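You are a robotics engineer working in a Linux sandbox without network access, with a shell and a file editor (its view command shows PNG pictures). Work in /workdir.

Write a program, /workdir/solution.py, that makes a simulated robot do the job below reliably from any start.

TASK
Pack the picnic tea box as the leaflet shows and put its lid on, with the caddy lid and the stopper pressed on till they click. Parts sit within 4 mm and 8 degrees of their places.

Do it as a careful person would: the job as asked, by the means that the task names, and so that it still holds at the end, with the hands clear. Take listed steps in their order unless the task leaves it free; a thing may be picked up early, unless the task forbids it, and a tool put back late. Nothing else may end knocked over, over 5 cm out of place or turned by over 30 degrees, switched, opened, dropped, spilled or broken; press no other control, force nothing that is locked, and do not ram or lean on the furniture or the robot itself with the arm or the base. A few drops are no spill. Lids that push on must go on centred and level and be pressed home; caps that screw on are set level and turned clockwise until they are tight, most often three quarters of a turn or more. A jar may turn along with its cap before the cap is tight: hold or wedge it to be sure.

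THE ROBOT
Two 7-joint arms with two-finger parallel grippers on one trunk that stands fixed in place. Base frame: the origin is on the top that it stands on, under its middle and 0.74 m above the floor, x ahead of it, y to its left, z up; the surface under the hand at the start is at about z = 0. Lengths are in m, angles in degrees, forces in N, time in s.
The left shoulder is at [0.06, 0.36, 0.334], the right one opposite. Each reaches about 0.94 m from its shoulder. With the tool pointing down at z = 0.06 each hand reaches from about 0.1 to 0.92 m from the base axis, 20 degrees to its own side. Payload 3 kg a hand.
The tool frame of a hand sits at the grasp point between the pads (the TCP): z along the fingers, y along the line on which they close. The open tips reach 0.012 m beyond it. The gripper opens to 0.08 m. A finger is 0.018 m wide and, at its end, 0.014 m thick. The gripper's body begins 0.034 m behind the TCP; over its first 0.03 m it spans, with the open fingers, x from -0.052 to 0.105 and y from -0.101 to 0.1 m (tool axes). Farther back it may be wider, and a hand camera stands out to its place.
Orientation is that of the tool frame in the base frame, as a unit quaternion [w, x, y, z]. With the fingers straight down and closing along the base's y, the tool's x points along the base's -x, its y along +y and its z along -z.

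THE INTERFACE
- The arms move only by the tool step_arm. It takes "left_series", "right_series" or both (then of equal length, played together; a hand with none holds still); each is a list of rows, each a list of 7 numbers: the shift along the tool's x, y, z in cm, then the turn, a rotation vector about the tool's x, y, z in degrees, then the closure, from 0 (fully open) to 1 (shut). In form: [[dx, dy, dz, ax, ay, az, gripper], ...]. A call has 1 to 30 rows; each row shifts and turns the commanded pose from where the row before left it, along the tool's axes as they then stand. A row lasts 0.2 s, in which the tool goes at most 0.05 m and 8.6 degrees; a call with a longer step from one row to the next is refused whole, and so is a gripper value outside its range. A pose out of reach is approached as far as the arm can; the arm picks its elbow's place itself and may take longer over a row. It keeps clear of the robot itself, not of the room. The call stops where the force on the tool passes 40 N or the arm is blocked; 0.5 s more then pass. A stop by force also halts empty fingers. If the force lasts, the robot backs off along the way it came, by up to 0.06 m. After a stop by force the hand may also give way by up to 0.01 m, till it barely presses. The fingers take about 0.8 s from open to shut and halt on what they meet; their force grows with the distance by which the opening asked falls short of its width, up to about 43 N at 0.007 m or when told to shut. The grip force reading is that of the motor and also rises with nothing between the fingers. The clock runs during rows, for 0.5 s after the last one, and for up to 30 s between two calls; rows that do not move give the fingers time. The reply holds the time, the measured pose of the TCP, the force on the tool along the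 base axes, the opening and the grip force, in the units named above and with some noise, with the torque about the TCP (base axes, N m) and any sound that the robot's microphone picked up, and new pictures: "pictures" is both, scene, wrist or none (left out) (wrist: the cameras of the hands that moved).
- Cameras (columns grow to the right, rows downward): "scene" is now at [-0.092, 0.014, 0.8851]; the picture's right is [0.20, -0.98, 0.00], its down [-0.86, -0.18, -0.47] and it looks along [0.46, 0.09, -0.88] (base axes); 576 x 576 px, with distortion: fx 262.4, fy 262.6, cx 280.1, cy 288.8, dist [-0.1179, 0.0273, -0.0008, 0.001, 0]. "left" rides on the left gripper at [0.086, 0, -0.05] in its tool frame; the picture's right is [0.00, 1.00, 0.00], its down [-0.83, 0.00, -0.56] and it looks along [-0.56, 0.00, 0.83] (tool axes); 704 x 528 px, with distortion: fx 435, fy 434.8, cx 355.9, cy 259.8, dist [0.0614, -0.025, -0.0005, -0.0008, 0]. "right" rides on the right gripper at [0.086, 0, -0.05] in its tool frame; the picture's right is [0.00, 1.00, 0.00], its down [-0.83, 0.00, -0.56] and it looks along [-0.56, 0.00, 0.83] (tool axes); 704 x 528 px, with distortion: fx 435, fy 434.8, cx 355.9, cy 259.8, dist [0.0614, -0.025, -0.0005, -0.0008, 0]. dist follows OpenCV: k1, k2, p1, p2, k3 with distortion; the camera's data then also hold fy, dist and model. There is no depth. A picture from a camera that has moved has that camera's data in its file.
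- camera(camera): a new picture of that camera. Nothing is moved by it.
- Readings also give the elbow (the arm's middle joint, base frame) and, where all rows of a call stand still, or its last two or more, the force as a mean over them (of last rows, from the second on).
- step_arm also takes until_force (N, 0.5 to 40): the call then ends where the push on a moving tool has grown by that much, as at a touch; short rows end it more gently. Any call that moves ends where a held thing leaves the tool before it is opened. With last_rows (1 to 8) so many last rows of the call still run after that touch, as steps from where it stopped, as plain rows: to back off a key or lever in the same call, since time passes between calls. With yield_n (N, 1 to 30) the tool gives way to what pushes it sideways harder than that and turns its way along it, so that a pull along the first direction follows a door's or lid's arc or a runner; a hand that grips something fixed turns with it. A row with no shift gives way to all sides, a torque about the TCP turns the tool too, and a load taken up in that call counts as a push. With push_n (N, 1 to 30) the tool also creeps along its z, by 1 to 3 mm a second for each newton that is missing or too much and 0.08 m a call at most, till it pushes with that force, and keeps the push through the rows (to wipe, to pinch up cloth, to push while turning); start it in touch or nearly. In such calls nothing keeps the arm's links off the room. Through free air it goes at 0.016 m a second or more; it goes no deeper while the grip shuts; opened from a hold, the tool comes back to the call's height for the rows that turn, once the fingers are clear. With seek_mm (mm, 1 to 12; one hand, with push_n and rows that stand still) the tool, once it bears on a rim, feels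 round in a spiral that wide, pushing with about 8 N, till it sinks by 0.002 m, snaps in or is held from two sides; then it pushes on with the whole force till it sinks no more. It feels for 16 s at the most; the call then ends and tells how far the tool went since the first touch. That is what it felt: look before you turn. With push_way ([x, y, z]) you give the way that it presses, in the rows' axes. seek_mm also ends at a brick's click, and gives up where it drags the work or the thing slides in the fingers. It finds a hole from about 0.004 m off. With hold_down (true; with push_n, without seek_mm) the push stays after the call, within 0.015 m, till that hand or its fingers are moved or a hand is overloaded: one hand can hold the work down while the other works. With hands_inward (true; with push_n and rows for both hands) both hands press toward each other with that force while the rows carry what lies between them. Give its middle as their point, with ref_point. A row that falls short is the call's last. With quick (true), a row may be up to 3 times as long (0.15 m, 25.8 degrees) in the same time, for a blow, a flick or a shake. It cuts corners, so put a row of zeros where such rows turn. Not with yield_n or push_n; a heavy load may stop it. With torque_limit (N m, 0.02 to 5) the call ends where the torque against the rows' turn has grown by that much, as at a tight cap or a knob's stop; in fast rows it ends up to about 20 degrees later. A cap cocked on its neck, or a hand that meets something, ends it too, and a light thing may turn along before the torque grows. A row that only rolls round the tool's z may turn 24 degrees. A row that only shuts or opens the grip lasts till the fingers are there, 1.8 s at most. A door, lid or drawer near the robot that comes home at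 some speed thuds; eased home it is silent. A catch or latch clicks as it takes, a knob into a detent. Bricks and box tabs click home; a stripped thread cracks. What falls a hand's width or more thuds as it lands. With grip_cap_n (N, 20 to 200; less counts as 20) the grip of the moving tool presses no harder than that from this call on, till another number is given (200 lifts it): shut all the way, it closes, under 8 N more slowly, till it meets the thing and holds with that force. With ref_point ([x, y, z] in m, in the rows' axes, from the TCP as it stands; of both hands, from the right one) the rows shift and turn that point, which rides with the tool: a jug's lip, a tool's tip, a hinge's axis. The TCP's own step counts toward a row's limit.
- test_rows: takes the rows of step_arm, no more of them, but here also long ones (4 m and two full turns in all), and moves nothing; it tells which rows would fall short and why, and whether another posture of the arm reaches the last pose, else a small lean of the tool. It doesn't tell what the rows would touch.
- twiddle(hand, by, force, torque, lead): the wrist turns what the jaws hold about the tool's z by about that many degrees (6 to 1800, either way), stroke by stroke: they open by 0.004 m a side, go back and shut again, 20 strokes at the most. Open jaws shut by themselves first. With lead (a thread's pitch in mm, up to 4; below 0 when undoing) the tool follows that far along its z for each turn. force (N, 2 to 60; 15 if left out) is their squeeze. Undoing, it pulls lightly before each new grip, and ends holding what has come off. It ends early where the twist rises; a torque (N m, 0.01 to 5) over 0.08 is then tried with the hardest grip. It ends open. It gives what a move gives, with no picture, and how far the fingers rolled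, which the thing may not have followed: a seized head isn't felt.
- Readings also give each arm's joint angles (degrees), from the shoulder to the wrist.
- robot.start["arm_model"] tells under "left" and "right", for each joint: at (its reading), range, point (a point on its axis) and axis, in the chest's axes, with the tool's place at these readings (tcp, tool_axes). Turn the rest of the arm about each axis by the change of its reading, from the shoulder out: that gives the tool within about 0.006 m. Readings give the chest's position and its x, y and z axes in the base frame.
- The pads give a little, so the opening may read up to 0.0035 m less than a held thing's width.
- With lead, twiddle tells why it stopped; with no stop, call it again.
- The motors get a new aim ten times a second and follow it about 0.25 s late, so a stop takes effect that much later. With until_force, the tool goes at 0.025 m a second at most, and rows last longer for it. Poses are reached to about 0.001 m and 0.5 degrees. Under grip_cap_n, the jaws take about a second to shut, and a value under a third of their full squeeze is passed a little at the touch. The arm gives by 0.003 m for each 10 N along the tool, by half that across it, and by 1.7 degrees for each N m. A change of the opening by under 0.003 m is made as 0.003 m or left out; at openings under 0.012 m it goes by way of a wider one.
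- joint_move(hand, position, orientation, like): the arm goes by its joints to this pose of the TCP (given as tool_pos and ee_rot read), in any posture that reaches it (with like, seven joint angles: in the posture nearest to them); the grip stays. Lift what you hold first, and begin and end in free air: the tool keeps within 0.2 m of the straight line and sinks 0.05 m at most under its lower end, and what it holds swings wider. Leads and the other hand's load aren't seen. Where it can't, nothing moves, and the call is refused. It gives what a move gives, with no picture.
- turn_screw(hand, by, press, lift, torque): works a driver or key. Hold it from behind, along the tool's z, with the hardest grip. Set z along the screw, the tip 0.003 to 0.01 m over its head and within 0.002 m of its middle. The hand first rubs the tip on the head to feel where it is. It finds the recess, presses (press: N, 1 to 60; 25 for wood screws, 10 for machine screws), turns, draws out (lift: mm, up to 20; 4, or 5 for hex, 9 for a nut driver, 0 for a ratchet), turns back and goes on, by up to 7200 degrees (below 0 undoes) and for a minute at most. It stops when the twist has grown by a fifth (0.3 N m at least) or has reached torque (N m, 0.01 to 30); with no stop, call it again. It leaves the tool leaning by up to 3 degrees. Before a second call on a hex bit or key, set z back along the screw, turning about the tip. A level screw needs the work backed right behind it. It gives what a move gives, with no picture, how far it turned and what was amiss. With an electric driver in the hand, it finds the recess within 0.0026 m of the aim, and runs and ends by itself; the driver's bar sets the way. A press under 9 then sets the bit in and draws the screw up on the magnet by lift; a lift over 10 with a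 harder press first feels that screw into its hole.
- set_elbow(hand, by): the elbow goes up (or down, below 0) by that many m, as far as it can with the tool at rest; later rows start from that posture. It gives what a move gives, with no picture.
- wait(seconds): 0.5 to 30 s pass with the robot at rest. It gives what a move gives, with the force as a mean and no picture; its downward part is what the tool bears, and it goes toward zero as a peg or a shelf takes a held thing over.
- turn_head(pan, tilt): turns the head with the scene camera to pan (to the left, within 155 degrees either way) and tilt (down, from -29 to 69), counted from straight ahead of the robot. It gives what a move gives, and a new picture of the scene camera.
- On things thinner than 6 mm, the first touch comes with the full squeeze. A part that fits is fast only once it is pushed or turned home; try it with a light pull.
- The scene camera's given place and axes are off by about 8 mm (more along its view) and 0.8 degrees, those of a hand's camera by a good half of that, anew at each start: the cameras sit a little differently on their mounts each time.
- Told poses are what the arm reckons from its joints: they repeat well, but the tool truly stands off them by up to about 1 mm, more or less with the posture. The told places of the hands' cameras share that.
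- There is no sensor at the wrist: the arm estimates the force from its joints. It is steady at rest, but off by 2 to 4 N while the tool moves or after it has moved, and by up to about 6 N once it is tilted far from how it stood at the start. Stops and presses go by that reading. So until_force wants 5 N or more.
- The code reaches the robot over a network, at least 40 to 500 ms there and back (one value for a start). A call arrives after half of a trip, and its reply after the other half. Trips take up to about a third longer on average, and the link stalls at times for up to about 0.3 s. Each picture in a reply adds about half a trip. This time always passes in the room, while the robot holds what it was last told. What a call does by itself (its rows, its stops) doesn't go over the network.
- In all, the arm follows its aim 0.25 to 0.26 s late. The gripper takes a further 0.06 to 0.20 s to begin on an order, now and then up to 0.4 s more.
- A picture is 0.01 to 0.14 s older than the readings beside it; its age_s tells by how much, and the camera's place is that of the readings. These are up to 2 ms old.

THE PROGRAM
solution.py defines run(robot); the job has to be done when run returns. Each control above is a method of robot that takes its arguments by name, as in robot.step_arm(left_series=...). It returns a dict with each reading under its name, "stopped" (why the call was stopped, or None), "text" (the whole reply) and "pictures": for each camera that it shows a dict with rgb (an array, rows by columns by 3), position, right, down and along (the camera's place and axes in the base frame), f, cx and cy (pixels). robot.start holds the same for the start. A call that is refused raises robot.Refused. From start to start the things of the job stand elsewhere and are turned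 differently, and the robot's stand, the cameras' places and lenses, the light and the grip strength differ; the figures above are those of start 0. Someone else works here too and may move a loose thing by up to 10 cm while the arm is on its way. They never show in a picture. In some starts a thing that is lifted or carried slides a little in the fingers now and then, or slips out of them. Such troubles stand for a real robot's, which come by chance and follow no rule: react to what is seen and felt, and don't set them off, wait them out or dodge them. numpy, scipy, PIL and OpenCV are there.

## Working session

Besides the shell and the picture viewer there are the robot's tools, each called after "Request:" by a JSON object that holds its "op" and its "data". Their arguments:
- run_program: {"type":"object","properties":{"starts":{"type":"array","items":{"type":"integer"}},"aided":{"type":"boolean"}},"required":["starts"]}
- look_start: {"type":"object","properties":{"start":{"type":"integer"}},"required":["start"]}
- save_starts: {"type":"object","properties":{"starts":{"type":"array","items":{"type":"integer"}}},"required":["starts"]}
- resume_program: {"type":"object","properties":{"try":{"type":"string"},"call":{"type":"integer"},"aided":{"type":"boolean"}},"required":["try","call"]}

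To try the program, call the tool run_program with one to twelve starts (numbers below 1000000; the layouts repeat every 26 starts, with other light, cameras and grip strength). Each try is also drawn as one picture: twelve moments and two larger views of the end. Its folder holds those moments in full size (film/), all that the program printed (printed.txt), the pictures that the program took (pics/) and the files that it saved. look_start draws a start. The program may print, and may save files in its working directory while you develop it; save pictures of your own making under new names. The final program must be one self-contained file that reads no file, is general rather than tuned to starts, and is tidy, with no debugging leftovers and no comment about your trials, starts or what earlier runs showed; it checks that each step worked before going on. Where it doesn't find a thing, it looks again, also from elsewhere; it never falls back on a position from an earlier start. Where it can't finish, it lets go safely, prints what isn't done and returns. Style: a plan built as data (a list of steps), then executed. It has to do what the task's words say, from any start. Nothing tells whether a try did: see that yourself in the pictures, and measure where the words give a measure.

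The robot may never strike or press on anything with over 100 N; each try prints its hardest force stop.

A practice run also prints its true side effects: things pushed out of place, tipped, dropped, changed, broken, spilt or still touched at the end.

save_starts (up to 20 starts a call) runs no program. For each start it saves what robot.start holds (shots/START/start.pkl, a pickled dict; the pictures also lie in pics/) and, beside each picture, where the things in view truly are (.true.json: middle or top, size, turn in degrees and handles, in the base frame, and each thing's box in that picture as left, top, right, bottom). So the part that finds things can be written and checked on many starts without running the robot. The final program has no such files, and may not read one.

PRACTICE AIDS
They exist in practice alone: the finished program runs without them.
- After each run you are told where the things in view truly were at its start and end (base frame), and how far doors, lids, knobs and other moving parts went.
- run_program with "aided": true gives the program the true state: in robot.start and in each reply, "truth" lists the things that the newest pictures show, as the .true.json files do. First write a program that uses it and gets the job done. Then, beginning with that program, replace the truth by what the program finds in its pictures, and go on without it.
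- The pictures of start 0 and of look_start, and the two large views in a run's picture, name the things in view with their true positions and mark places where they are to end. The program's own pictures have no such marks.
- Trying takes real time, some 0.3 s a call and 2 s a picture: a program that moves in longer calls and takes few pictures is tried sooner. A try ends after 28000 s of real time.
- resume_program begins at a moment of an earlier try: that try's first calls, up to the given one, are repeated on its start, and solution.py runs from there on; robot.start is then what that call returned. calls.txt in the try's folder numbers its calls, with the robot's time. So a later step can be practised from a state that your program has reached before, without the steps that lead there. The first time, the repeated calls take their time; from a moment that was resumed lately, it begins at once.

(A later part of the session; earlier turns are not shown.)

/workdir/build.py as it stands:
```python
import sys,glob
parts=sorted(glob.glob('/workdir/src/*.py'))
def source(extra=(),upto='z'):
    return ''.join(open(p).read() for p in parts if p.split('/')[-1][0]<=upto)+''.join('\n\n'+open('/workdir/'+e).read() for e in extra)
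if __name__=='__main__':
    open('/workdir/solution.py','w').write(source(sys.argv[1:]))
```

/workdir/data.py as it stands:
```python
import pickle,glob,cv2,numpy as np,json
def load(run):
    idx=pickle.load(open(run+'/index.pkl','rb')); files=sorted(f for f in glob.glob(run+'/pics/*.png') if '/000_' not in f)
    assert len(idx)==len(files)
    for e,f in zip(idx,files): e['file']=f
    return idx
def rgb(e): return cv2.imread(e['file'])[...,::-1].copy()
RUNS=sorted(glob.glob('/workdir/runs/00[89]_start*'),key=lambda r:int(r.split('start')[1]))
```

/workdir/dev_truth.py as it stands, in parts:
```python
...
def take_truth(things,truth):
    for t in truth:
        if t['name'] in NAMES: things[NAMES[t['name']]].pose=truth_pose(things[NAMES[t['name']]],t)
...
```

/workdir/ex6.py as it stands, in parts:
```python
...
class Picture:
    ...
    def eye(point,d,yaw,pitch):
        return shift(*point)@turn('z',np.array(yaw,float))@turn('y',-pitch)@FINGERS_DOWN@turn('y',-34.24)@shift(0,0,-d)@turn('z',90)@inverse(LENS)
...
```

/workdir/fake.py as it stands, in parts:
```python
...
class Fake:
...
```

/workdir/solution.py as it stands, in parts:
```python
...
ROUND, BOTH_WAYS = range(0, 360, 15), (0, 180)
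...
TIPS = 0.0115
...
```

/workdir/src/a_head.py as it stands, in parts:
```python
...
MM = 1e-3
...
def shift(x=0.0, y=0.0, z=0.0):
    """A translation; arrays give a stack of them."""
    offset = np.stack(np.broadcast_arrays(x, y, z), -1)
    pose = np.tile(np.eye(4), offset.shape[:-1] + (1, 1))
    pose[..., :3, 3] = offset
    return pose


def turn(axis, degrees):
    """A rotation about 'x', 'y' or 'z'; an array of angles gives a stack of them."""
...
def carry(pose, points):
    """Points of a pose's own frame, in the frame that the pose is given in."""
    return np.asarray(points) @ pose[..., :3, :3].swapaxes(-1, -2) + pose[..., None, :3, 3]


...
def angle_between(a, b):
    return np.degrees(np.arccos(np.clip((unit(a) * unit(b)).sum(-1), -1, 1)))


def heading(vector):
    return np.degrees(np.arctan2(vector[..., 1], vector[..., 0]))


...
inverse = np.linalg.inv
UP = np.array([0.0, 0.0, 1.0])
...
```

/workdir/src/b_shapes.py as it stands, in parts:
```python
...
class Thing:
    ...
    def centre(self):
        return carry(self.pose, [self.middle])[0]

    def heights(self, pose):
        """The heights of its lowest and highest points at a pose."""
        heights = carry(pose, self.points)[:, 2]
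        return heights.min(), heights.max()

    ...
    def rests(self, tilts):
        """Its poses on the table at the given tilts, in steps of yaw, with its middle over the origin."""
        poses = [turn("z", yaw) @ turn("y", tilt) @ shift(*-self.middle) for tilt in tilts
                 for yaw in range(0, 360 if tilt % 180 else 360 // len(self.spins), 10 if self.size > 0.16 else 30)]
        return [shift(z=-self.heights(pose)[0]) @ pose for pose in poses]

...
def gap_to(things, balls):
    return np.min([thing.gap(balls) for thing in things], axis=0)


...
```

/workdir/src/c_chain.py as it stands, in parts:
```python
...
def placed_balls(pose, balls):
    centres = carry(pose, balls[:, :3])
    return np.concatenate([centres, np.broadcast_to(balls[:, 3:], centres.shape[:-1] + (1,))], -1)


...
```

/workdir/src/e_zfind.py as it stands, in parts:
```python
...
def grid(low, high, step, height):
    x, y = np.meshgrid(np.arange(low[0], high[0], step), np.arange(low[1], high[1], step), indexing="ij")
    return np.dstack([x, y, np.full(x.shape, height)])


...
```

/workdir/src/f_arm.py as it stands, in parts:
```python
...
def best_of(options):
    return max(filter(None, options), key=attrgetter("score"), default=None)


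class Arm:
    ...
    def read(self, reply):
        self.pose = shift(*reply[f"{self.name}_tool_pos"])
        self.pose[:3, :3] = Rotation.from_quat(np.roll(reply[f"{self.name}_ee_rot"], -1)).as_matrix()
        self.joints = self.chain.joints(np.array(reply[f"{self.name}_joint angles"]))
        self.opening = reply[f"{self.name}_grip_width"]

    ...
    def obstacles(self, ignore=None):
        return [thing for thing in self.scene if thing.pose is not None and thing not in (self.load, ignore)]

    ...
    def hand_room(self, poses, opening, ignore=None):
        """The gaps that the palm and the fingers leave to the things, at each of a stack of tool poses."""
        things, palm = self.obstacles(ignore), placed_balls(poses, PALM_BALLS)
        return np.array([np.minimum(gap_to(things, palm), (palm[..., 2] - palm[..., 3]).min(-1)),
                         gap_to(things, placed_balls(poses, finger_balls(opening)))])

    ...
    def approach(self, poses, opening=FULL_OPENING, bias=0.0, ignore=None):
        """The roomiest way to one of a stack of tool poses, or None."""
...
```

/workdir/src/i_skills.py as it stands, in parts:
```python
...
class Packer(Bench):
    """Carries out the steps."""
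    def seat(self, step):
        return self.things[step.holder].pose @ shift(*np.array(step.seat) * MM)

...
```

```bash
cd /workdir && cat > src/h_grasp.py <<'E'


# ---------------------------------------------------------------- choosing grasps

@dataclass
class Grasp:
    """How the fingers take a part (mm): what lies between the pads, how wide they open around it, how high
    their tips stand over its foot and how far beside its axis; and where on its axis they take it lying."""
    width: float
    opening: float
    tips: float
    aside: float = 0.0
    lying: float = 0.0


GRASPS = {"bowl": Grasp(5, 20, 44, aside=48), "caddy": Grasp(40, 54, 33.5), "caddy lid": Grasp(46, 57, 3),
          "tube": Grasp(4.5, 17, 44, aside=18), "whisk": Grasp(17, 29, 60), "flask": Grasp(21, 32, 44.5),
          "stopper": Grasp(17, 29, 13, lying=24), "tray": Grasp(7, 23, 21, aside=66.5),
          "scoop case": Grasp(15, 29, 2), "lid": Grasp(14, 34, 17)}
LEANS = [(0,), (-15, 15), (-30, 30), (-45, 45, -52, 52, -60, 60)]
LEANS_TO_STAND_UP = [range(-56, 57, 4)]


@dataclass
class Move:
    """A way to get at a part: the approach, and the tool's pose in the part's frame at its end."""
    score: float
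    approach: Approach
    tool: np.ndarray
    push: np.ndarray = None


def is_upright(part):
    return part.pose[2, 2] > 0.9


def leaning(lean):
    """The pose of a tool that leans about its closing line, with the tips' lowest edge at the origin's height."""
    return shift(z=TIPS * np.cos(np.radians(lean)) + 0.009 * abs(np.sin(np.radians(lean)))) @ turn("y", 180 + lean)


def level_frame(part, point, height):
    """A level frame at some height under a point of a part, with x along the part."""
    return shift(*carry(part.pose, [point])[0, :2], height) @ turn("z", heading(part.pose[:3, 0 if is_upright(part) else 2]))


def holds(part, leans):
    """Tool poses for gripping a part, in its own frame, each with its lean."""
    grasp = GRASPS[part.name]
    if is_upright(part):
        under = shift(0, grasp.aside * MM, grasp.tips * MM)
    else:
        under = inverse(part.pose) @ level_frame(part, grasp.lying * MM * UP, part.heights(part.pose)[0] + 1.5 * MM)
    flips = (0,) if is_upright(part) and not grasp.aside else BOTH_WAYS
    return [(lean, under @ turn("z", flip) @ leaning(lean)) for lean, flip in product(leans, flips)]


def plan_carry(arms, part, goals):
    """The best way to grip a part so that the same hand can put it down at one of a stack of poses, or None."""
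    opening, spins = GRASPS[part.name].opening * MM, part.spins if is_upright(part) else np.eye(4)[None]
    for leans in LEANS if abs(part.pose[2, 2] - goals[0, 2, 2]) < 0.5 else LEANS_TO_STAND_UP:
        moves = []
        for arm, (lean, tool) in product(arms, holds(part, leans)):
            taking = arm.approach(part.pose @ spins @ tool, opening, ignore=part)
            putting = taking and arm.approach(goals @ tool, opening, ignore=part)
            if putting:
                moves.append(Move(taking.score + putting.score - abs(lean) / 40, taking, spins[taking.choice] @ tool))
        if moves:
            return best_of(moves)


def openness(arms, places, ignore=None):
    """How freely a hand can work at each of some places on the table: the gap to what is in the way."""
    balls = np.array([[(x, y, 0.055, 0.1)] for x, y in places])
    from_arms = [np.linalg.norm(places - arm.chain.shoulder[:2], axis=1) - 0.28 for arm in arms]
    return np.min([gap_to(arms[0].obstacles(ignore), balls), *from_arms], axis=0)


def free_places(arms, part, near):
    """Poses for a part, lying as it does now, at the most open places of the table near a point."""
    places = grid((0.26, -0.62), (0.56, 0.5), 0.03, 0.0).reshape(-1, 3)[:, :2]
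    rest = part.rests([0 if is_upright(part) else 90])[0]
    clear = gap_to(arms[0].obstacles(), np.array([[(x, y, 0.02, part.size / 2)] for x, y in places])) > 0.01
    scores = np.minimum(openness(arms, places), 0.03) - 0.05 * np.linalg.norm(places - near[:2], axis=1) + clear
    return np.array([shift(*places[k]) @ turn("z", yaw) @ rest for k in np.argsort(-scores)[:3] for yaw in range(0, 360, 30)])


def plan_push(arms, part):
    """The best way to slide a part along the table to a more open place with shut fingers, or None."""
    middle = level_frame(part, part.middle, part.heights(part.pose)[0] + 2 * MM)
    bearings = range(0, 360, 30 if is_upright(part) and len(part.spins) > 4 else 90)
    moves = []
    for bearing, distance in product(bearings, (0.05, 0.1)):
        frame = middle @ turn("z", bearing)
        way = np.linspace(0, distance, 6)[:, None] * frame[:3, 0]
        gain = np.diff(openness(arms, part.centre[:2] + way[[0, -1], :2], part))[0]
        swept = placed_balls(shift(*way[1:].T), part.balls(part.pose))
        if gain < 0.01 or gap_to(arms[0].obstacles(part), swept).min() < 0.003:
            continue
        behind = carry(inverse(frame) @ part.pose, part.points)[:, 0].min() - 0.02
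        leans = np.array([lean for stage in LEANS for lean in stage for _ in range(4)])
        poses = frame @ shift(behind) @ turn("z", 90 * np.arange(len(leans))) @ np.array([*map(leaning, leans)])
        for arm in arms:
            room = [arm.hand_room(shift(*stop) @ poses, 0.0, part).min(0) for stop in way]
            start = arm.approach(poses, 0.0, np.where(np.min(room, axis=0) > 3 * MM, -np.abs(leans) / 40, -np.inf))
            if start and arm.approach(shift(*way[-1]) @ poses[[start.choice]], 0.0, ignore=part):
                tool = inverse(part.pose) @ poses[start.choice]
                moves.append(Move(start.score + 40 * gain, start, tool, way[-1] + 0.008 * frame[:3, 0]))
    return best_of(moves)
E
cat > t_plan.py <<'E'
import build,sys,time; G={}; exec(build.source(['dev_truth.py']),G); globals().update(G)
from fake import Fake
from data import *
np.set_printoptions(precision=2,suppress=True,linewidth=220)
STANDS=pickle.load(open('tmp/stands.pkl','rb'))
for i in map(int,sys.argv[1:]):
    r=Fake(i,G); p=Packer(r); T=p.things; take_truth(T,r.start['truth'])
    if i<24:
        for e in load(RUNS[i])[:10][::-1]: take_truth(T,e['truth'])
        for n,pose in STANDS[i].items(): T[n].pose=pose
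    else: T['stand'].pose=shift(0.4,-0.6)
    line='%2d '%i; t=time.time()
    for step in PLAN[:6]+[PLAN[6].by_way_of]+PLAN[6:]:
        part=T[step.part]; line+=' |'
        if part.pose is None: line+=' %s ?'%step.part[:5]; part.pose=p.seat(step); continue
        say=lambda m:'%s%.0f'%(m.approach.arm.name[0],angle_between((part.pose@m.tool)[:3,2],-UP))
        for k in range(4):
            m=plan_carry(p.arms,part,p.seat(step)@part.spins)
            if m: line+=' '+say(m); break
            goals=free_places(p.arms,part,p.seat(step)[:3,3]); m=plan_carry(p.arms,part,goals)
            if m:
                line+=' MOVE'+say(m); part.pose=goals[m.approach.arm.approach(goals@m.tool,0.03,ignore=part).choice]; continue
            m=plan_push(p.arms,part)
            if m: line+=' PUSH'+say(m)+str((m.push[:2]*100).round().astype(int)); part.pose=shift(*m.push*0.9)@part.pose; continue
            line+=' '+step.part.upper()+'!!!!'; break
        part.pose=p.seat(step)
        if step.holder=='stand': part.pose=shift(z=-0.004)@part.pose
    print(line,round(time.time()-t),flush=True)
E
export OMP_NUM_THREADS=1 OPENBLAS_NUM_THREADS=1; (python t_plan.py $(seq 0 2 25) > tmp/o0 2>&1 & python t_plan.py $(seq 1 2 25) > tmp/o1 2>&1; wait; sort -n tmp/o0 tmp/o1)
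```

```text
 0  | r0 | l0 | r0 | r0 | r0 | l15 | r52 | r0 | l0 | PUSHr15[-6  1] r0 | l30 7
 1  | l0 | r0 | r0 | l0 | l0 | l0 | r20 | r0 | l0 | r0 | LID!!!! 6
 2  | r0 | r0 | l0 | r0 | l0 | l0 | STOPPER!!!! | l0 | l0 | r0 | l30 3
 3  | l0 | r0 | MOVEr45 l0 | l0 | l0 | l0 | MOVEl30 MOVEr0 r20 | r0 | l0 | r30 | r45 13
 4  | l0 | r0 | l0 | l0 | l15 | l15 | MOVEr15 r20 | l0 | l0 | l0 | l30 8
 5  | l0 | l15 | r15 | l0 | r15 | r0 | r20 | r0 | l0 | r0 | r0 5
 6  | l0 | l0 | l0 | r0 | l0 | r0 | r24 | l0 | l0 | PUSHr15[ 0 -6] r0 | l60 6
 7  | l0 | r15 | MOVEr45 r15 | l15 | r0 | r0 | r20 | r0 | l0 | r0 | l0 8
 8  | r0 | l15 | r0 | r0 | r0 | r15 | r24 | r0 | l0 | SCOOP CASE!!!! | l30 7
 9  | l0 | l0 | l0 | l0 | r15 | r0 | r24 | r0 | l0 | PUSHr0[  3 -10] r0 | r0 6
10  | l0 | r0 | MOVEr45 l0 | l0 | r15 | l0 | r20 | r0 | l0 | r0 | r0 7
11  | l0 | l0 | r0 | l0 | r15 | r0 | r20 | r15 | r0 | PUSHr45[11 -1] l0 | r0 8
12  | l0 | l0 | l0 | r0 | l0 | l0 | r20 | r0 | l0 | PUSHr30[ -4 -10] l0 | r0 7
13  | l0 | r0 | r0 | l0 | l0 | MOVEr30 r0 | STOPPER!!!! | r0 | l0 | r0 | r0 4
14  | l0 | r15 | CADDY LID!!!! | r0 | r0 | MOVEr52 r0 | MOVEr30 MOVEr0 r24 | r0 | l0 | r0 | l0 15
15  | l0 | r0 | r0 | l15 | l0 | r0 | MOVEr15 r24 | r0 | l0 | r0 | r0 11
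16  | r0 | l15 | r0 | r0 | l15 | r0 | l24 | r0 | r0 | r0 | l45 7
17  | l0 | l15 | l0 | r0 | l0 | r0 | r20 | l0 | l0 | r0 | r0 5
18  | r0 | r0 | r15 | l0 | l30 | r0 | MOVEr0 r20 | l0 | l0 | r0 | r0 9
19  | MOVEl30 l0 | r0 | l0 | l0 | r0 | MOVEr30 l0 | r24 | r0 | l0 | r0 | r0 11
20  | l0 | r0 | MOVEr52 r0 | l0 | l0 | l0 | r20 | r15 | l0 | l0 | r0 6
21  | MOVEr30 r0 | r0 | r0 | l15 | l0 | r15 | r24 | r15 | l0 | PUSHr0[-1 -6] r0 | r0 12
22  | r0 | r0 | MOVEr52 r0 | r0 | r0 | r0 | MOVEl0 r24 | r0 | l0 | l0 | l30 11
23  | l0 | r0 | r15 | l0 | r0 | MOVEr60 l0 | r24 | r0 | l0 | r0 | r0 6
24  | r0 | l15 | l0 | r0 | l0 | MOVEl15 r0 | r24 | r0 | l0 | r0 | l30 8
25  | l0 | l0 | r15 | r0 | r0 | MOVEl30 r0 | r24 | r0 | l0 | l0 | l60 8
```

```bash
cd /workdir && python - <<'E'
s=open('/workdir/src/h_grasp.py').read()
a=s.index('@dataclass\nclass Grasp'); b=s.index('def openness(')
s=s[:a]+'''@dataclass
class Grasp:
    """How the fingers take a part, in mm."""
    width: float            # of what lies between the pads
    opening: float          # on the way in and out
    tips: float             # their height over the part's lowest point
    along: float = 0.0      # the place along the part ...
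    aside: float = 0.0      # ... and across it
    yaw: float = 0.0        # of the closing line, from straight across the part
    lying: bool = False     # whether it is meant for the part on its side
    cost: float = 0.0       # how much less it is liked than the plainest grasp


GRASPS = {
    "bowl": [Grasp(5, 20, 44, aside=48)],
    "caddy": [Grasp(40, 54, 33.5)],
    "caddy lid": [Grasp(46, 57, 3)],
    "tube": [Grasp(4.5, 17, 44, aside=18)],
    "whisk": [Grasp(17, 29, 60)],
    "flask": [Grasp(21, 32, 44.5)],
    "stopper": [Grasp(17, 29, 13), Grasp(17, 29, 1.5, along=24, lying=True),
                *(Grasp(17, 46, 1.5, along=14.5, yaw=yaw, lying=True, cost=3) for yaw in range(20, 180, 20))],
    "tray": [Grasp(7, 23, 21, aside=66.5)],
    "scoop case": [Grasp(15, 29, 2, along, cost=abs(along) / 30) for along in (0, -35, 35)],
    "lid": [Grasp(14, 34, 17, along, cost=abs(along) / 15) for along in (0, -28, 28)]}
LEANS = (0, *(side * lean for lean in (10, 20, 24, 30, 38, 45, 52, 60) for side in (-1, 1)))


@dataclass
class Move:
    """A way to get at a part: the approach, the tool's pose in the part's frame, and the grasp or the push."""
    score: float
    approach: Approach
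    tool: np.ndarray
    grasp: Grasp = None
    push: np.ndarray = None


def is_upright(part):
    return part.pose[2, 2] > 0.9


def leaning(lean):
    """The pose of a tool that leans about its closing line, with the tips' lowest edge at the origin's height."""
    return shift(z=TIPS * np.cos(np.radians(lean)) + 0.009 * abs(np.sin(np.radians(lean)))) @ turn("y", 180 + lean)


def level_frame(part, along, height):
    """A level frame with x along a part, at a place along it and at a height over its lowest point."""
    length = part.pose[:3, 0 if is_upright(part) else 2]
    x, y, _ = part.pose[:3, 3] + along * length
    return shift(x, y, part.heights(part.pose)[0] + height) @ turn("z", heading(length))


def holds(part):
    """All ways to grip a part as it lies, the cheapest first: cost, grasp and tool pose in the part's frame."""
    ways = []
    for grasp in GRASPS[part.name]:
        if grasp.lying != is_upright(part):
            under = inverse(part.pose) @ level_frame(part, grasp.along * MM, grasp.tips * MM) @ shift(0, grasp.aside * MM)
            for lean, flip in product(LEANS, BOTH_WAYS if grasp.aside or grasp.along else (0,)):
                ways.append((grasp.cost + abs(lean) / 15, grasp, under @ turn("z", grasp.yaw + flip) @ leaning(lean)))
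    return sorted(ways, key=itemgetter(0))


def plan_carry(arms, part, goals):
    """The best way to grip a part so that the same hand can put it down at one of a stack of poses, or None."""
    spins = part.spins if is_upright(part) else np.eye(4)[None]
    moves, dearest = [], np.inf
    for (cost, grasp, tool), arm in product(holds(part), arms):
        if cost < dearest and abs((goals[0] @ tool)[2, 1]) < 0.2:
            taking = arm.approach(part.pose @ spins @ tool, grasp.opening * MM, ignore=part)
            putting = taking and arm.approach(goals @ tool, grasp.opening * MM, ignore=part)
            if putting:
                moves.append(Move(taking.score + putting.score - cost, taking, spins[taking.choice] @ tool, grasp))
                dearest = min(dearest, cost + 1.5)
    return best_of(moves)


'''+s[b:]
s=s.replace('middle = level_frame(part, part.middle, part.heights(part.pose)[0] + 2 * MM)','middle = level_frame(part, 0.0 if is_upright(part) else part.middle[2], 2 * MM)')
s=s.replace('product(bearings, (0.05, 0.1))','product(bearings, (0.03, 0.06, 0.1, 0.15, 0.2))')
s=s.replace('leans = np.array([lean for stage in LEANS for lean in stage for _ in range(4)])','leans = np.repeat(LEANS, 4)')
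s=s.replace('np.linspace(0, distance, 6)','np.linspace(0, distance, 9)')
s=s.replace('moves.append(Move(start.score + 40 * gain, start, tool, way[-1] + 0.008 * frame[:3, 0]))','moves.append(Move(start.score + 50 * gain - 5 * distance, start, tool, push=way[-1] + 0.008 * frame[:3, 0]))')
open('/workdir/src/h_grasp.py','w').write(s)
E
export OMP_NUM_THREADS=1 OPENBLAS_NUM_THREADS=1; (python t_plan.py $(seq 0 2 25) > tmp/o0 2>&1 & python t_plan.py $(seq 1 2 25) > tmp/o1 2>&1; wait; sort -n tmp/o0 tmp/o1)
```

```text
 0  | r0 | l0 | r0 | r0 | r0 | l10 | l30 | r10 | l0 | PUSHr10[-4  1] r0 | l38 18
 1  | l0 | r0 | r0 | l0 | l0 | l0 | r20 | r10 | l0 | r0 | l60 16
 2  | r0 | r0 | l0 | r0 | l0 | l0 | STOPPER!!!! | l0 | l0 | r0 | l30 13
 3  | l0 | r0 | MOVEr38 l0 | l0 | l0 | l0 | MOVEr0 r20 | r10 | l0 | r30 | r10 20
 4  | l0 | r0 | l0 | l0 | l10 | l10 | MOVEr10 r20 | l0 | l0 | l0 | l30 13
 5  | l0 | r10 | r10 | l0 | r20 | l10 | r20 | r0 | l0 | r0 | r0 9
 6  | l0 | l0 | l0 | r0 | l0 | r0 | r20 | l0 | l0 | r24 | l38 13
 7  | l0 | r10 | MOVEr45 r10 | l10 | r0 | r0 | r20 | r0 | l0 | r0 | l0 14
 8  | r0 | l10 | r0 | r0 | r0 | r10 | r20 | r0 | l0 | PUSHr10[4 1] r0 | l30 15
 9  | l0 | l0 | l0 | l0 | r20 | r0 | r20 | r0 | l0 | r10 | r0 9
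10  | l0 | r0 | MOVEr45 l0 | l0 | l20 | l0 | r20 | r0 | l0 | r0 | r0 12
11  | l0 | l0 | r0 | l0 | r24 | r0 | r20 | r20 | r0 | MOVEr52 l0 | r0 19
12  | l0 | l0 | l0 | r0 | l0 | l0 | r20 | l10 | l0 | PUSHr24[ -4 -10] l0 | r0 14
13  | l0 | r0 | r0 | l0 | l0 | MOVEr38 r0 | MOVEr0 r20 | r0 | l0 | r0 | r0 15
14  | l0 | r10 | CADDY LID!!!! | r0 | r0 | MOVEr45 r0 | MOVEr30 MOVEr0 r20 | r0 | l0 | r0 | l0 26
15  | l0 | r0 | r0 | l10 | l0 | r0 | MOVEr10 r20 | r0 | l0 | r0 | r0 12
16  | r0 | l10 | r0 | r0 | l20 | r10 | l20 | r10 | r0 | r0 | l45 14
17  | l0 | MOVEl20 l0 | l0 | r0 | l0 | r0 | r20 | l0 | l0 | r0 | r0 12
18  | r0 | r0 | r10 | l0 | l30 | r0 | MOVEr0 r20 | l0 | l0 | r0 | r0 13
19  | MOVEl24 l0 | r0 | l0 | l0 | r0 | MOVEr38 l0 | r20 | r0 | l0 | r0 | r0 20
20  | l0 | r0 | MOVEr52 r0 | l0 | l0 | l0 | r20 | r10 | l0 | l0 | r0 11
21  | MOVEr30 r0 | r10 | r0 | l10 | l0 | MOVEr20 MOVEr0 l0 | r20 | r20 | l0 | r10 | r0 24
22  | r0 | r0 | MOVEr52 r0 | r0 | r0 | r0 | MOVEl0 r20 | r0 | l0 | l0 | l38 16
23  | l0 | r0 | r20 | l0 | r0 | MOVEr60 l0 | r20 | r0 | l0 | r0 | r0 10
24  | r0 | l10 | l0 | r0 | l0 | l10 | r24 | r0 | l0 | r0 | l30 14
25  | l0 | l0 | r10 | r0 | r0 | MOVEl20 r0 | r20 | r0 | l0 | l10 | l45 16
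```

```bash
cd /workdir && ls && wc -l src/*.py && cat build.py && cat src/a_head.py src/b_shapes.py
```

```text
bak
build.py
d7
data.py
dev_truth.py
ex6.py
fake.py
kin0.py
lay.py
lib0.py
meas.py
meas2.py
meas4.py
mont.py
old
pics
runs
shots
solution.py
src
start0
t1.py
t2.py
t3.py
t4.py
t_cal.py
t_find.py
t_pal.py
t_plan.py
t_prof.py
t_see.py
t_why.py
tmp
vis.py
   93 src/a_head.py
  165 src/b_shapes.py
  120 src/c_chain.py
  172 src/e_vision.py
   84 src/e_zfind.py
  205 src/f_arm.py
  102 src/g_bench.py
  121 src/h_grasp.py
  106 src/i_skills.py
   31 src/j_plan.py
 1199 total
import sys,glob
parts=sorted(glob.glob('/workdir/src/*.py'))
def source(extra=(),upto='z'):
    return ''.join(open(p).read() for p in parts if p.split('/')[-1][0]<=upto)+''.join('\n\n'+open('/workdir/'+e).read() for e in extra)
if __name__=='__main__':
    open('/workdir/solution.py','w').write(source(sys.argv[1:]))
"""Packs the picnic tea box in the order of its leaflet and puts the lid on.

The parts are found with the hand cameras, by fitting solid models of them to the pictures.
Hand, grasp and arm posture are chosen for each part from what is in reach and clear.
Poses are 4 x 4 matrices in the base frame; lengths are in m and angles in degrees, except
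for joint angles (radians) and the tables that are marked as being in mm.
"""
from contextlib import suppress
from copy import copy
from dataclasses import dataclass
from itertools import accumulate, product
from operator import attrgetter, itemgetter

import cv2
import numpy as np
from scipy.ndimage import gaussian_filter1d
from scipy.optimize import least_squares
from scipy.spatial.transform import Rotation

MM = 1e-3


class Setback(Exception):
    """Something did not work out; the step may be tried again."""


class Lost(Setback):
    """A thing is not where it was thought to be."""

    def __init__(self, thing, message):
        super().__init__(message)
        self.thing = thing


# ---------------------------------------------------------------- poses

def shift(x=0.0, y=0.0, z=0.0):
    """A translation; arrays give a stack of them."""
    offset = np.stack(np.broadcast_arrays(x, y, z), -1)
    pose = np.tile(np.eye(4), offset.shape[:-1] + (1, 1))
    pose[..., :3, 3] = offset
    return pose


def turn(axis, degrees):
    """A rotation about 'x', 'y' or 'z'; an array of angles gives a stack of them."""
    angle = np.radians(degrees)
    i, j = {"x": (1, 2), "y": (2, 0), "z": (0, 1)}[axis]
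    pose = np.tile(np.eye(4), np.shape(angle) + (1, 1))
    pose[..., i, i] = pose[..., j, j] = np.cos(angle)
    pose[..., j, i] = np.sin(angle)
    pose[..., i, j] = -np.sin(angle)
    return pose


def twist(offsets):
    """The small motion given by a translation and a rotation vector (radians)."""
    pose = shift(*offsets[:3])
    pose[:3, :3] = cv2.Rodrigues(np.asarray(offsets[3:6], float))[0]
    return pose


def carry(pose, points):
    """Points of a pose's own frame, in the frame that the pose is given in."""
    return np.asarray(points) @ pose[..., :3, :3].swapaxes(-1, -2) + pose[..., None, :3, 3]


def unit(vectors):
    return vectors / np.maximum(np.linalg.norm(vectors, axis=-1, keepdims=True), 1e-12)


def angle_between(a, b):
    return np.degrees(np.arccos(np.clip((unit(a) * unit(b)).sum(-1), -1, 1)))


def heading(vector):
    return np.degrees(np.arctan2(vector[..., 1], vector[..., 0]))


def swing(source, target):
    """The shortest rotation that takes one direction into another."""
    return twist([0, 0, 0, *unit(np.cross(source, target)) * np.radians(angle_between(source, target))])


def about(point, motion):
    """A motion made about the given point instead of the origin."""
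    return shift(*point) @ motion @ shift(*-np.asarray(point))


inverse = np.linalg.inv
UP = np.array([0.0, 0.0, 1.0])
FINGERS_DOWN = turn("y", 180)



# ---------------------------------------------------------------- the things and their shapes

# What each material looks like from above, beside a table of the first colour.
COLOURS = {"table": (85, 59, 41), "wood": (195, 162, 122), "bamboo": (190, 155, 95), "tines": (112, 85, 48),
           "glaze": (145, 125, 98), "clay": (48, 30, 20), "brown": (62, 24, 11), "dark": (8, 6, 5),
           "handle": (64, 36, 25), "purple": (30, 15, 28), "recess": (70, 48, 30), "red": (122, 19, 15),
           "green": (92, 125, 52), "blue": (72, 90, 115), "white": (245, 235, 232), "hand": (45, 42, 42)}
MATERIALS = list(COLOURS)


class Loft:
    """A body with a round or many-sided section, stretched along its x by twice `stretch` (mm).

    Its profile has rows (radius, height, material from here on), in mm, and runs from the middle
    of the underside up the outside to the middle of the top or of the hollow.
    """

    def __init__(self, profile, sides=36, stretch=0.0, at=np.eye(4)):
        self.profile = np.array([row[:2] for row in profile]) * MM
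        self.sides, self.stretch, self.at = sides, stretch * MM, at
        angles = (np.arange(sides) + 0.5) * 2 * np.pi / sides
        ways = np.stack([np.cos(angles), np.sin(angles), 0 * angles], 1) / np.cos(np.pi / sides)
        rings = carry(at, [r * ways + np.sign(ways) * [self.stretch, 0, 0] + z * UP for r, z in self.profile])
        after = np.roll(rings, -1, 1)
        self.quads = np.stack([rings[:-1], after[:-1], after[1:], rings[1:]], 2).reshape(-1, 4, 3)
        bands = list(accumulate(profile[:-1], lambda last, row: row[2] if row[2:] else last, initial=""))
        self.materials = np.repeat([MATERIALS.index(name) for name in bands[1:]], sides)
        faces = np.arange(len(self.quads)).reshape(-1, sides)
        self.edges = [(self.quads[a, 2], self.quads[a, corner], a, b)
                      for corner, own, next_to in ((1, faces, np.roll(faces, -1, 1)), (3, faces[:-1], faces[1:]))
                      for a, b in zip(own.ravel(), next_to.ravel())]

    def gap(self, points):
        """The points' distances from the body, below zero inside it."""
        x, y, z = carry(inverse(self.at), points).T
        radius = np.maximum(np.abs(x) - self.stretch, np.abs(y)) if self.sides == 4 else np.hypot(x, y)
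        r, z = radius[:, None] - self.profile[:-1, 0], z[:, None] - self.profile[:-1, 1]
        dr, dz = np.diff(self.profile, axis=0).T
        share = np.clip((r * dr + z * dz) / (dr * dr + dz * dz), 0, 1)
        crossings = ((z > 0) != (z > dz)) & ((r * dz - z * dr) * dz < 0)
        return np.hypot(r - share * dr, z - share * dz).min(1) * np.where(crossings.sum(1) % 2, -1, 1)


def slab(length, width, foot, top, material, at=np.eye(4)):
    return Loft([(0, foot, material), (width / 2, foot), (width / 2, top), (0, top)], 4, (length - width) / 2, at)


def spot(x, y, z, radius, material):
    return Loft([(radius, z, material), (radius, z + 0.1), (0, z + 0.1)], at=shift(x * MM, y * MM))


class Thing:
    """A rigid thing with its lofts, its pose (None while that is not known) and what has been put on it.

    It looks the same when it is turned about its z by any of `spins`, and can rest at any of `tilts`.
    """
    FAR = 0.05

    def __init__(self, name, *lofts, spins=(0,), tilts=(0,), pose=None):
        self.name, self.lofts, self.spins, self.tilts = name, lofts, turn("z", np.array(spins, float)), tilts
        self.pose, self.riders = pose, []
        self.quads = np.vstack([loft.quads for loft in lofts])
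        self.materials = np.hstack([loft.materials for loft in lofts])
        self.normals = unit(np.cross(self.quads[:, 2] - self.quads[:, 0], self.quads[:, 3] - self.quads[:, 1]))
        firsts = accumulate((len(loft.quads) for loft in lofts), initial=0)
        marks = [(a + (b - a) * (k + 0.5) / count, unit(b - a), (first + face, first + neighbour))
                 for loft, first in zip(lofts, firsts) for a, b, face, neighbour in loft.edges
                 for count in [int(np.ceil(np.linalg.norm(b - a) / 0.005))] for k in range(count)]
        self.points, self.tangents, self.sides = map(np.array, zip(*marks))
        self.low, self.high = self.quads.min((0, 1)), self.quads.max((0, 1))
        self.middle, self.size = (self.low + self.high) / 2, np.linalg.norm(self.high - self.low)

    def __str__(self):
        return self.name

    @property
    def centre(self):
        return carry(self.pose, [self.middle])[0]

    def heights(self, pose):
        """The heights of its lowest and highest points at a pose."""
        heights = carry(pose, self.points)[:, 2]
        return heights.min(), heights.max()

    def at(self, pose):
        """A stand-in for it at another pose."""
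        twin = copy(self)
        twin.pose = pose
        return twin

    def move(self, pose):
        for rider in self.riders:
            rider.move(pose @ inverse(self.pose) @ rider.pose)
        self.pose = pose

    def rests(self, tilts):
        """Its poses on the table at the given tilts, in steps of yaw, with its middle over the origin."""
        poses = [turn("z", yaw) @ turn("y", tilt) @ shift(*-self.middle) for tilt in tilts
                 for yaw in range(0, 360 if tilt % 180 else 360 // len(self.spins), 10 if self.size > 0.16 else 30)]
        return [shift(z=-self.heights(pose)[0]) @ pose for pose in poses]

    def balls(self, pose):
        """Balls that roughly cover it at a pose."""
        cells = np.unique(np.round(carry(pose, self.points) / 0.012), axis=0)
        return np.hstack([cells * 0.012, np.full((len(cells), 1), 0.006)])

    def gap(self, balls):
        """The least gap to a set of balls (or to each of a stack of sets), FAR at most."""
        points, radii = carry(inverse(self.pose), balls[..., :3]), balls[..., 3]
        near = (np.abs(points - self.middle) - self.high + self.middle).max(-1) < radii + self.FAR
        gaps = np.full(radii.shape, self.FAR)
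        gaps[near] = np.min([loft.gap(points[near]) for loft in self.lofts], axis=0) - radii[near]
        return gaps.min(-1)


def gap_to(things, balls):
    return np.min([thing.gap(balls) for thing in things], axis=0)


ROUND, BOTH_WAYS = range(0, 360, 15), (0, 180)
BOX_FLOOR = 7
BOWL_SEAT, TUBE_SEAT, FLASK_SEAT = (-40, 0), (58, 31), (58, -29)


def catalogue():
    """All that stands on the table, each with its origin in the middle of its underside."""
    along_x = shift(0, 0, 7.5 * MM) @ turn("y", 90)
    plug = [(0, 0, "wood"), (62, 0), (62, 6), (70, 6)]
    things = [
        Thing("box", Loft([(0, 0, "wood"), (70, 0), (70, 92), (63, 92), (63, 14, "purple"), (0, 14)], 4, 32.5),
              spot(*BOWL_SEAT, 14, 24, "recess"), spot(*TUBE_SEAT, 14, 20, "recess"),
              spot(*FLASK_SEAT, 14, 21, "recess")),
        Thing("lid", Loft(plug + [(70, 14), (0, 14)], 4, 32.5), slab(80, 14, 14, 34, "handle"), spins=BOTH_WAYS),
        Thing("tray", Loft(plug + [(70, 38), (63, 38), (63, 8), (0, 8)], 4, 32.5),
              *[slab(11, 8, 8, 20, "purple", shift(x * MM, y * MM) @ turn("z", 90))
                for x, y in product((-60, 60), (-14, 14))], spins=BOTH_WAYS),
        Thing("bowl", Loft([(0, 0, "clay"), (24.5, 0), (24.5, 6), (36, 11), (44.5, 21), (49, 35), (50.6, 56.5),
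                            (49, 58.5, "glaze"), (47.5, 57.5), (46.7, 55), (45.5, 38), (41, 24), (33, 14), (23, 11),
                            (0, 11)]), spins=ROUND),
        Thing("scoop case", Loft([(0, -80, "bamboo"), (7.6, -80), (7.6, -47, "purple"), (7.6, -43, "bamboo"),
                                  (7.6, 43, "purple"), (7.6, 47, "bamboo"), (7.6, 80), (0, 80)], 8, at=along_x),
              spins=BOTH_WAYS),
        Thing("stand", slab(44, 44, 0, 18, "wood"), spot(0, 0, 18, 6.5, "dark"), spins=range(0, 360, 90)),
        Thing("caddy", Loft([(0, 0, "red"), (21, 0), (22.2, 3.5), (23.1, 31.3), (20, 31.3, "dark"), (20, 38.8), (18, 42),
                             (17.3, 39, "green"), (0, 39)]), spins=ROUND, tilts=(0, 90)),
        Thing("caddy lid", Loft([(0, 0, "red"), (23, 0), (23, 10), (21.1, 17), (0, 18.7)]), spins=ROUND),
        Thing("flask", Loft([(0, 0, "blue"), (20, 0), (20.7, 5), (21, 28), (18, 37), (10.5, 43), (10.5, 56),
                             (7.5, 56, "dark"), (6, 54), (6, 40), (0, 40)]), spins=ROUND, tilts=(0, 90)),
        Thing("whisk", Loft([(0, 0, "tines"), (13, 0), (15, 7), (15, 18), (10.2, 35.6, "clay"), (10.2, 39),
                             (8.6, 39.5, "bamboo"), (8.6, 73), (7.8, 74.5), (0, 74.5)]), spins=ROUND, tilts=(0, 90)),
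        Thing("tube", Loft([(0, 0, "brown"), (20.2, 0), (20.2, 58, "table"), (18.1, 58, "dark"), (18.1, 3), (0, 3)]),
              spins=ROUND, tilts=(0, 90)),
        Thing("stopper", Loft([(0, 0, "bamboo"), (4, 0), (5.7, 2), (5.7, 11), (8.5, 11), (8.5, 14.6, "red"),
                               (8.5, 16.4, "bamboo"), (8.5, 26), (6, 29), (0, 29)], 24), spins=ROUND, tilts=(90, 0)),
        Thing("leaflet", slab(420, 297, -4, 0, "white", turn("x", 64) @ shift(0, 0.1485)))]
    return {thing.name: thing for thing in things}


def fixtures():
    """The wall behind the table and the mast of the head."""
    return [Thing("wall", slab(2400, 100, 0, 1200, "table"), pose=shift(0.79) @ turn("z", 90)),
            Thing("mast", slab(150, 80, 0, 160, "hand"), pose=shift(-0.06)),
            Thing("pole", slab(100, 100, 0, 1000, "hand"), pose=shift(-0.09))]
```

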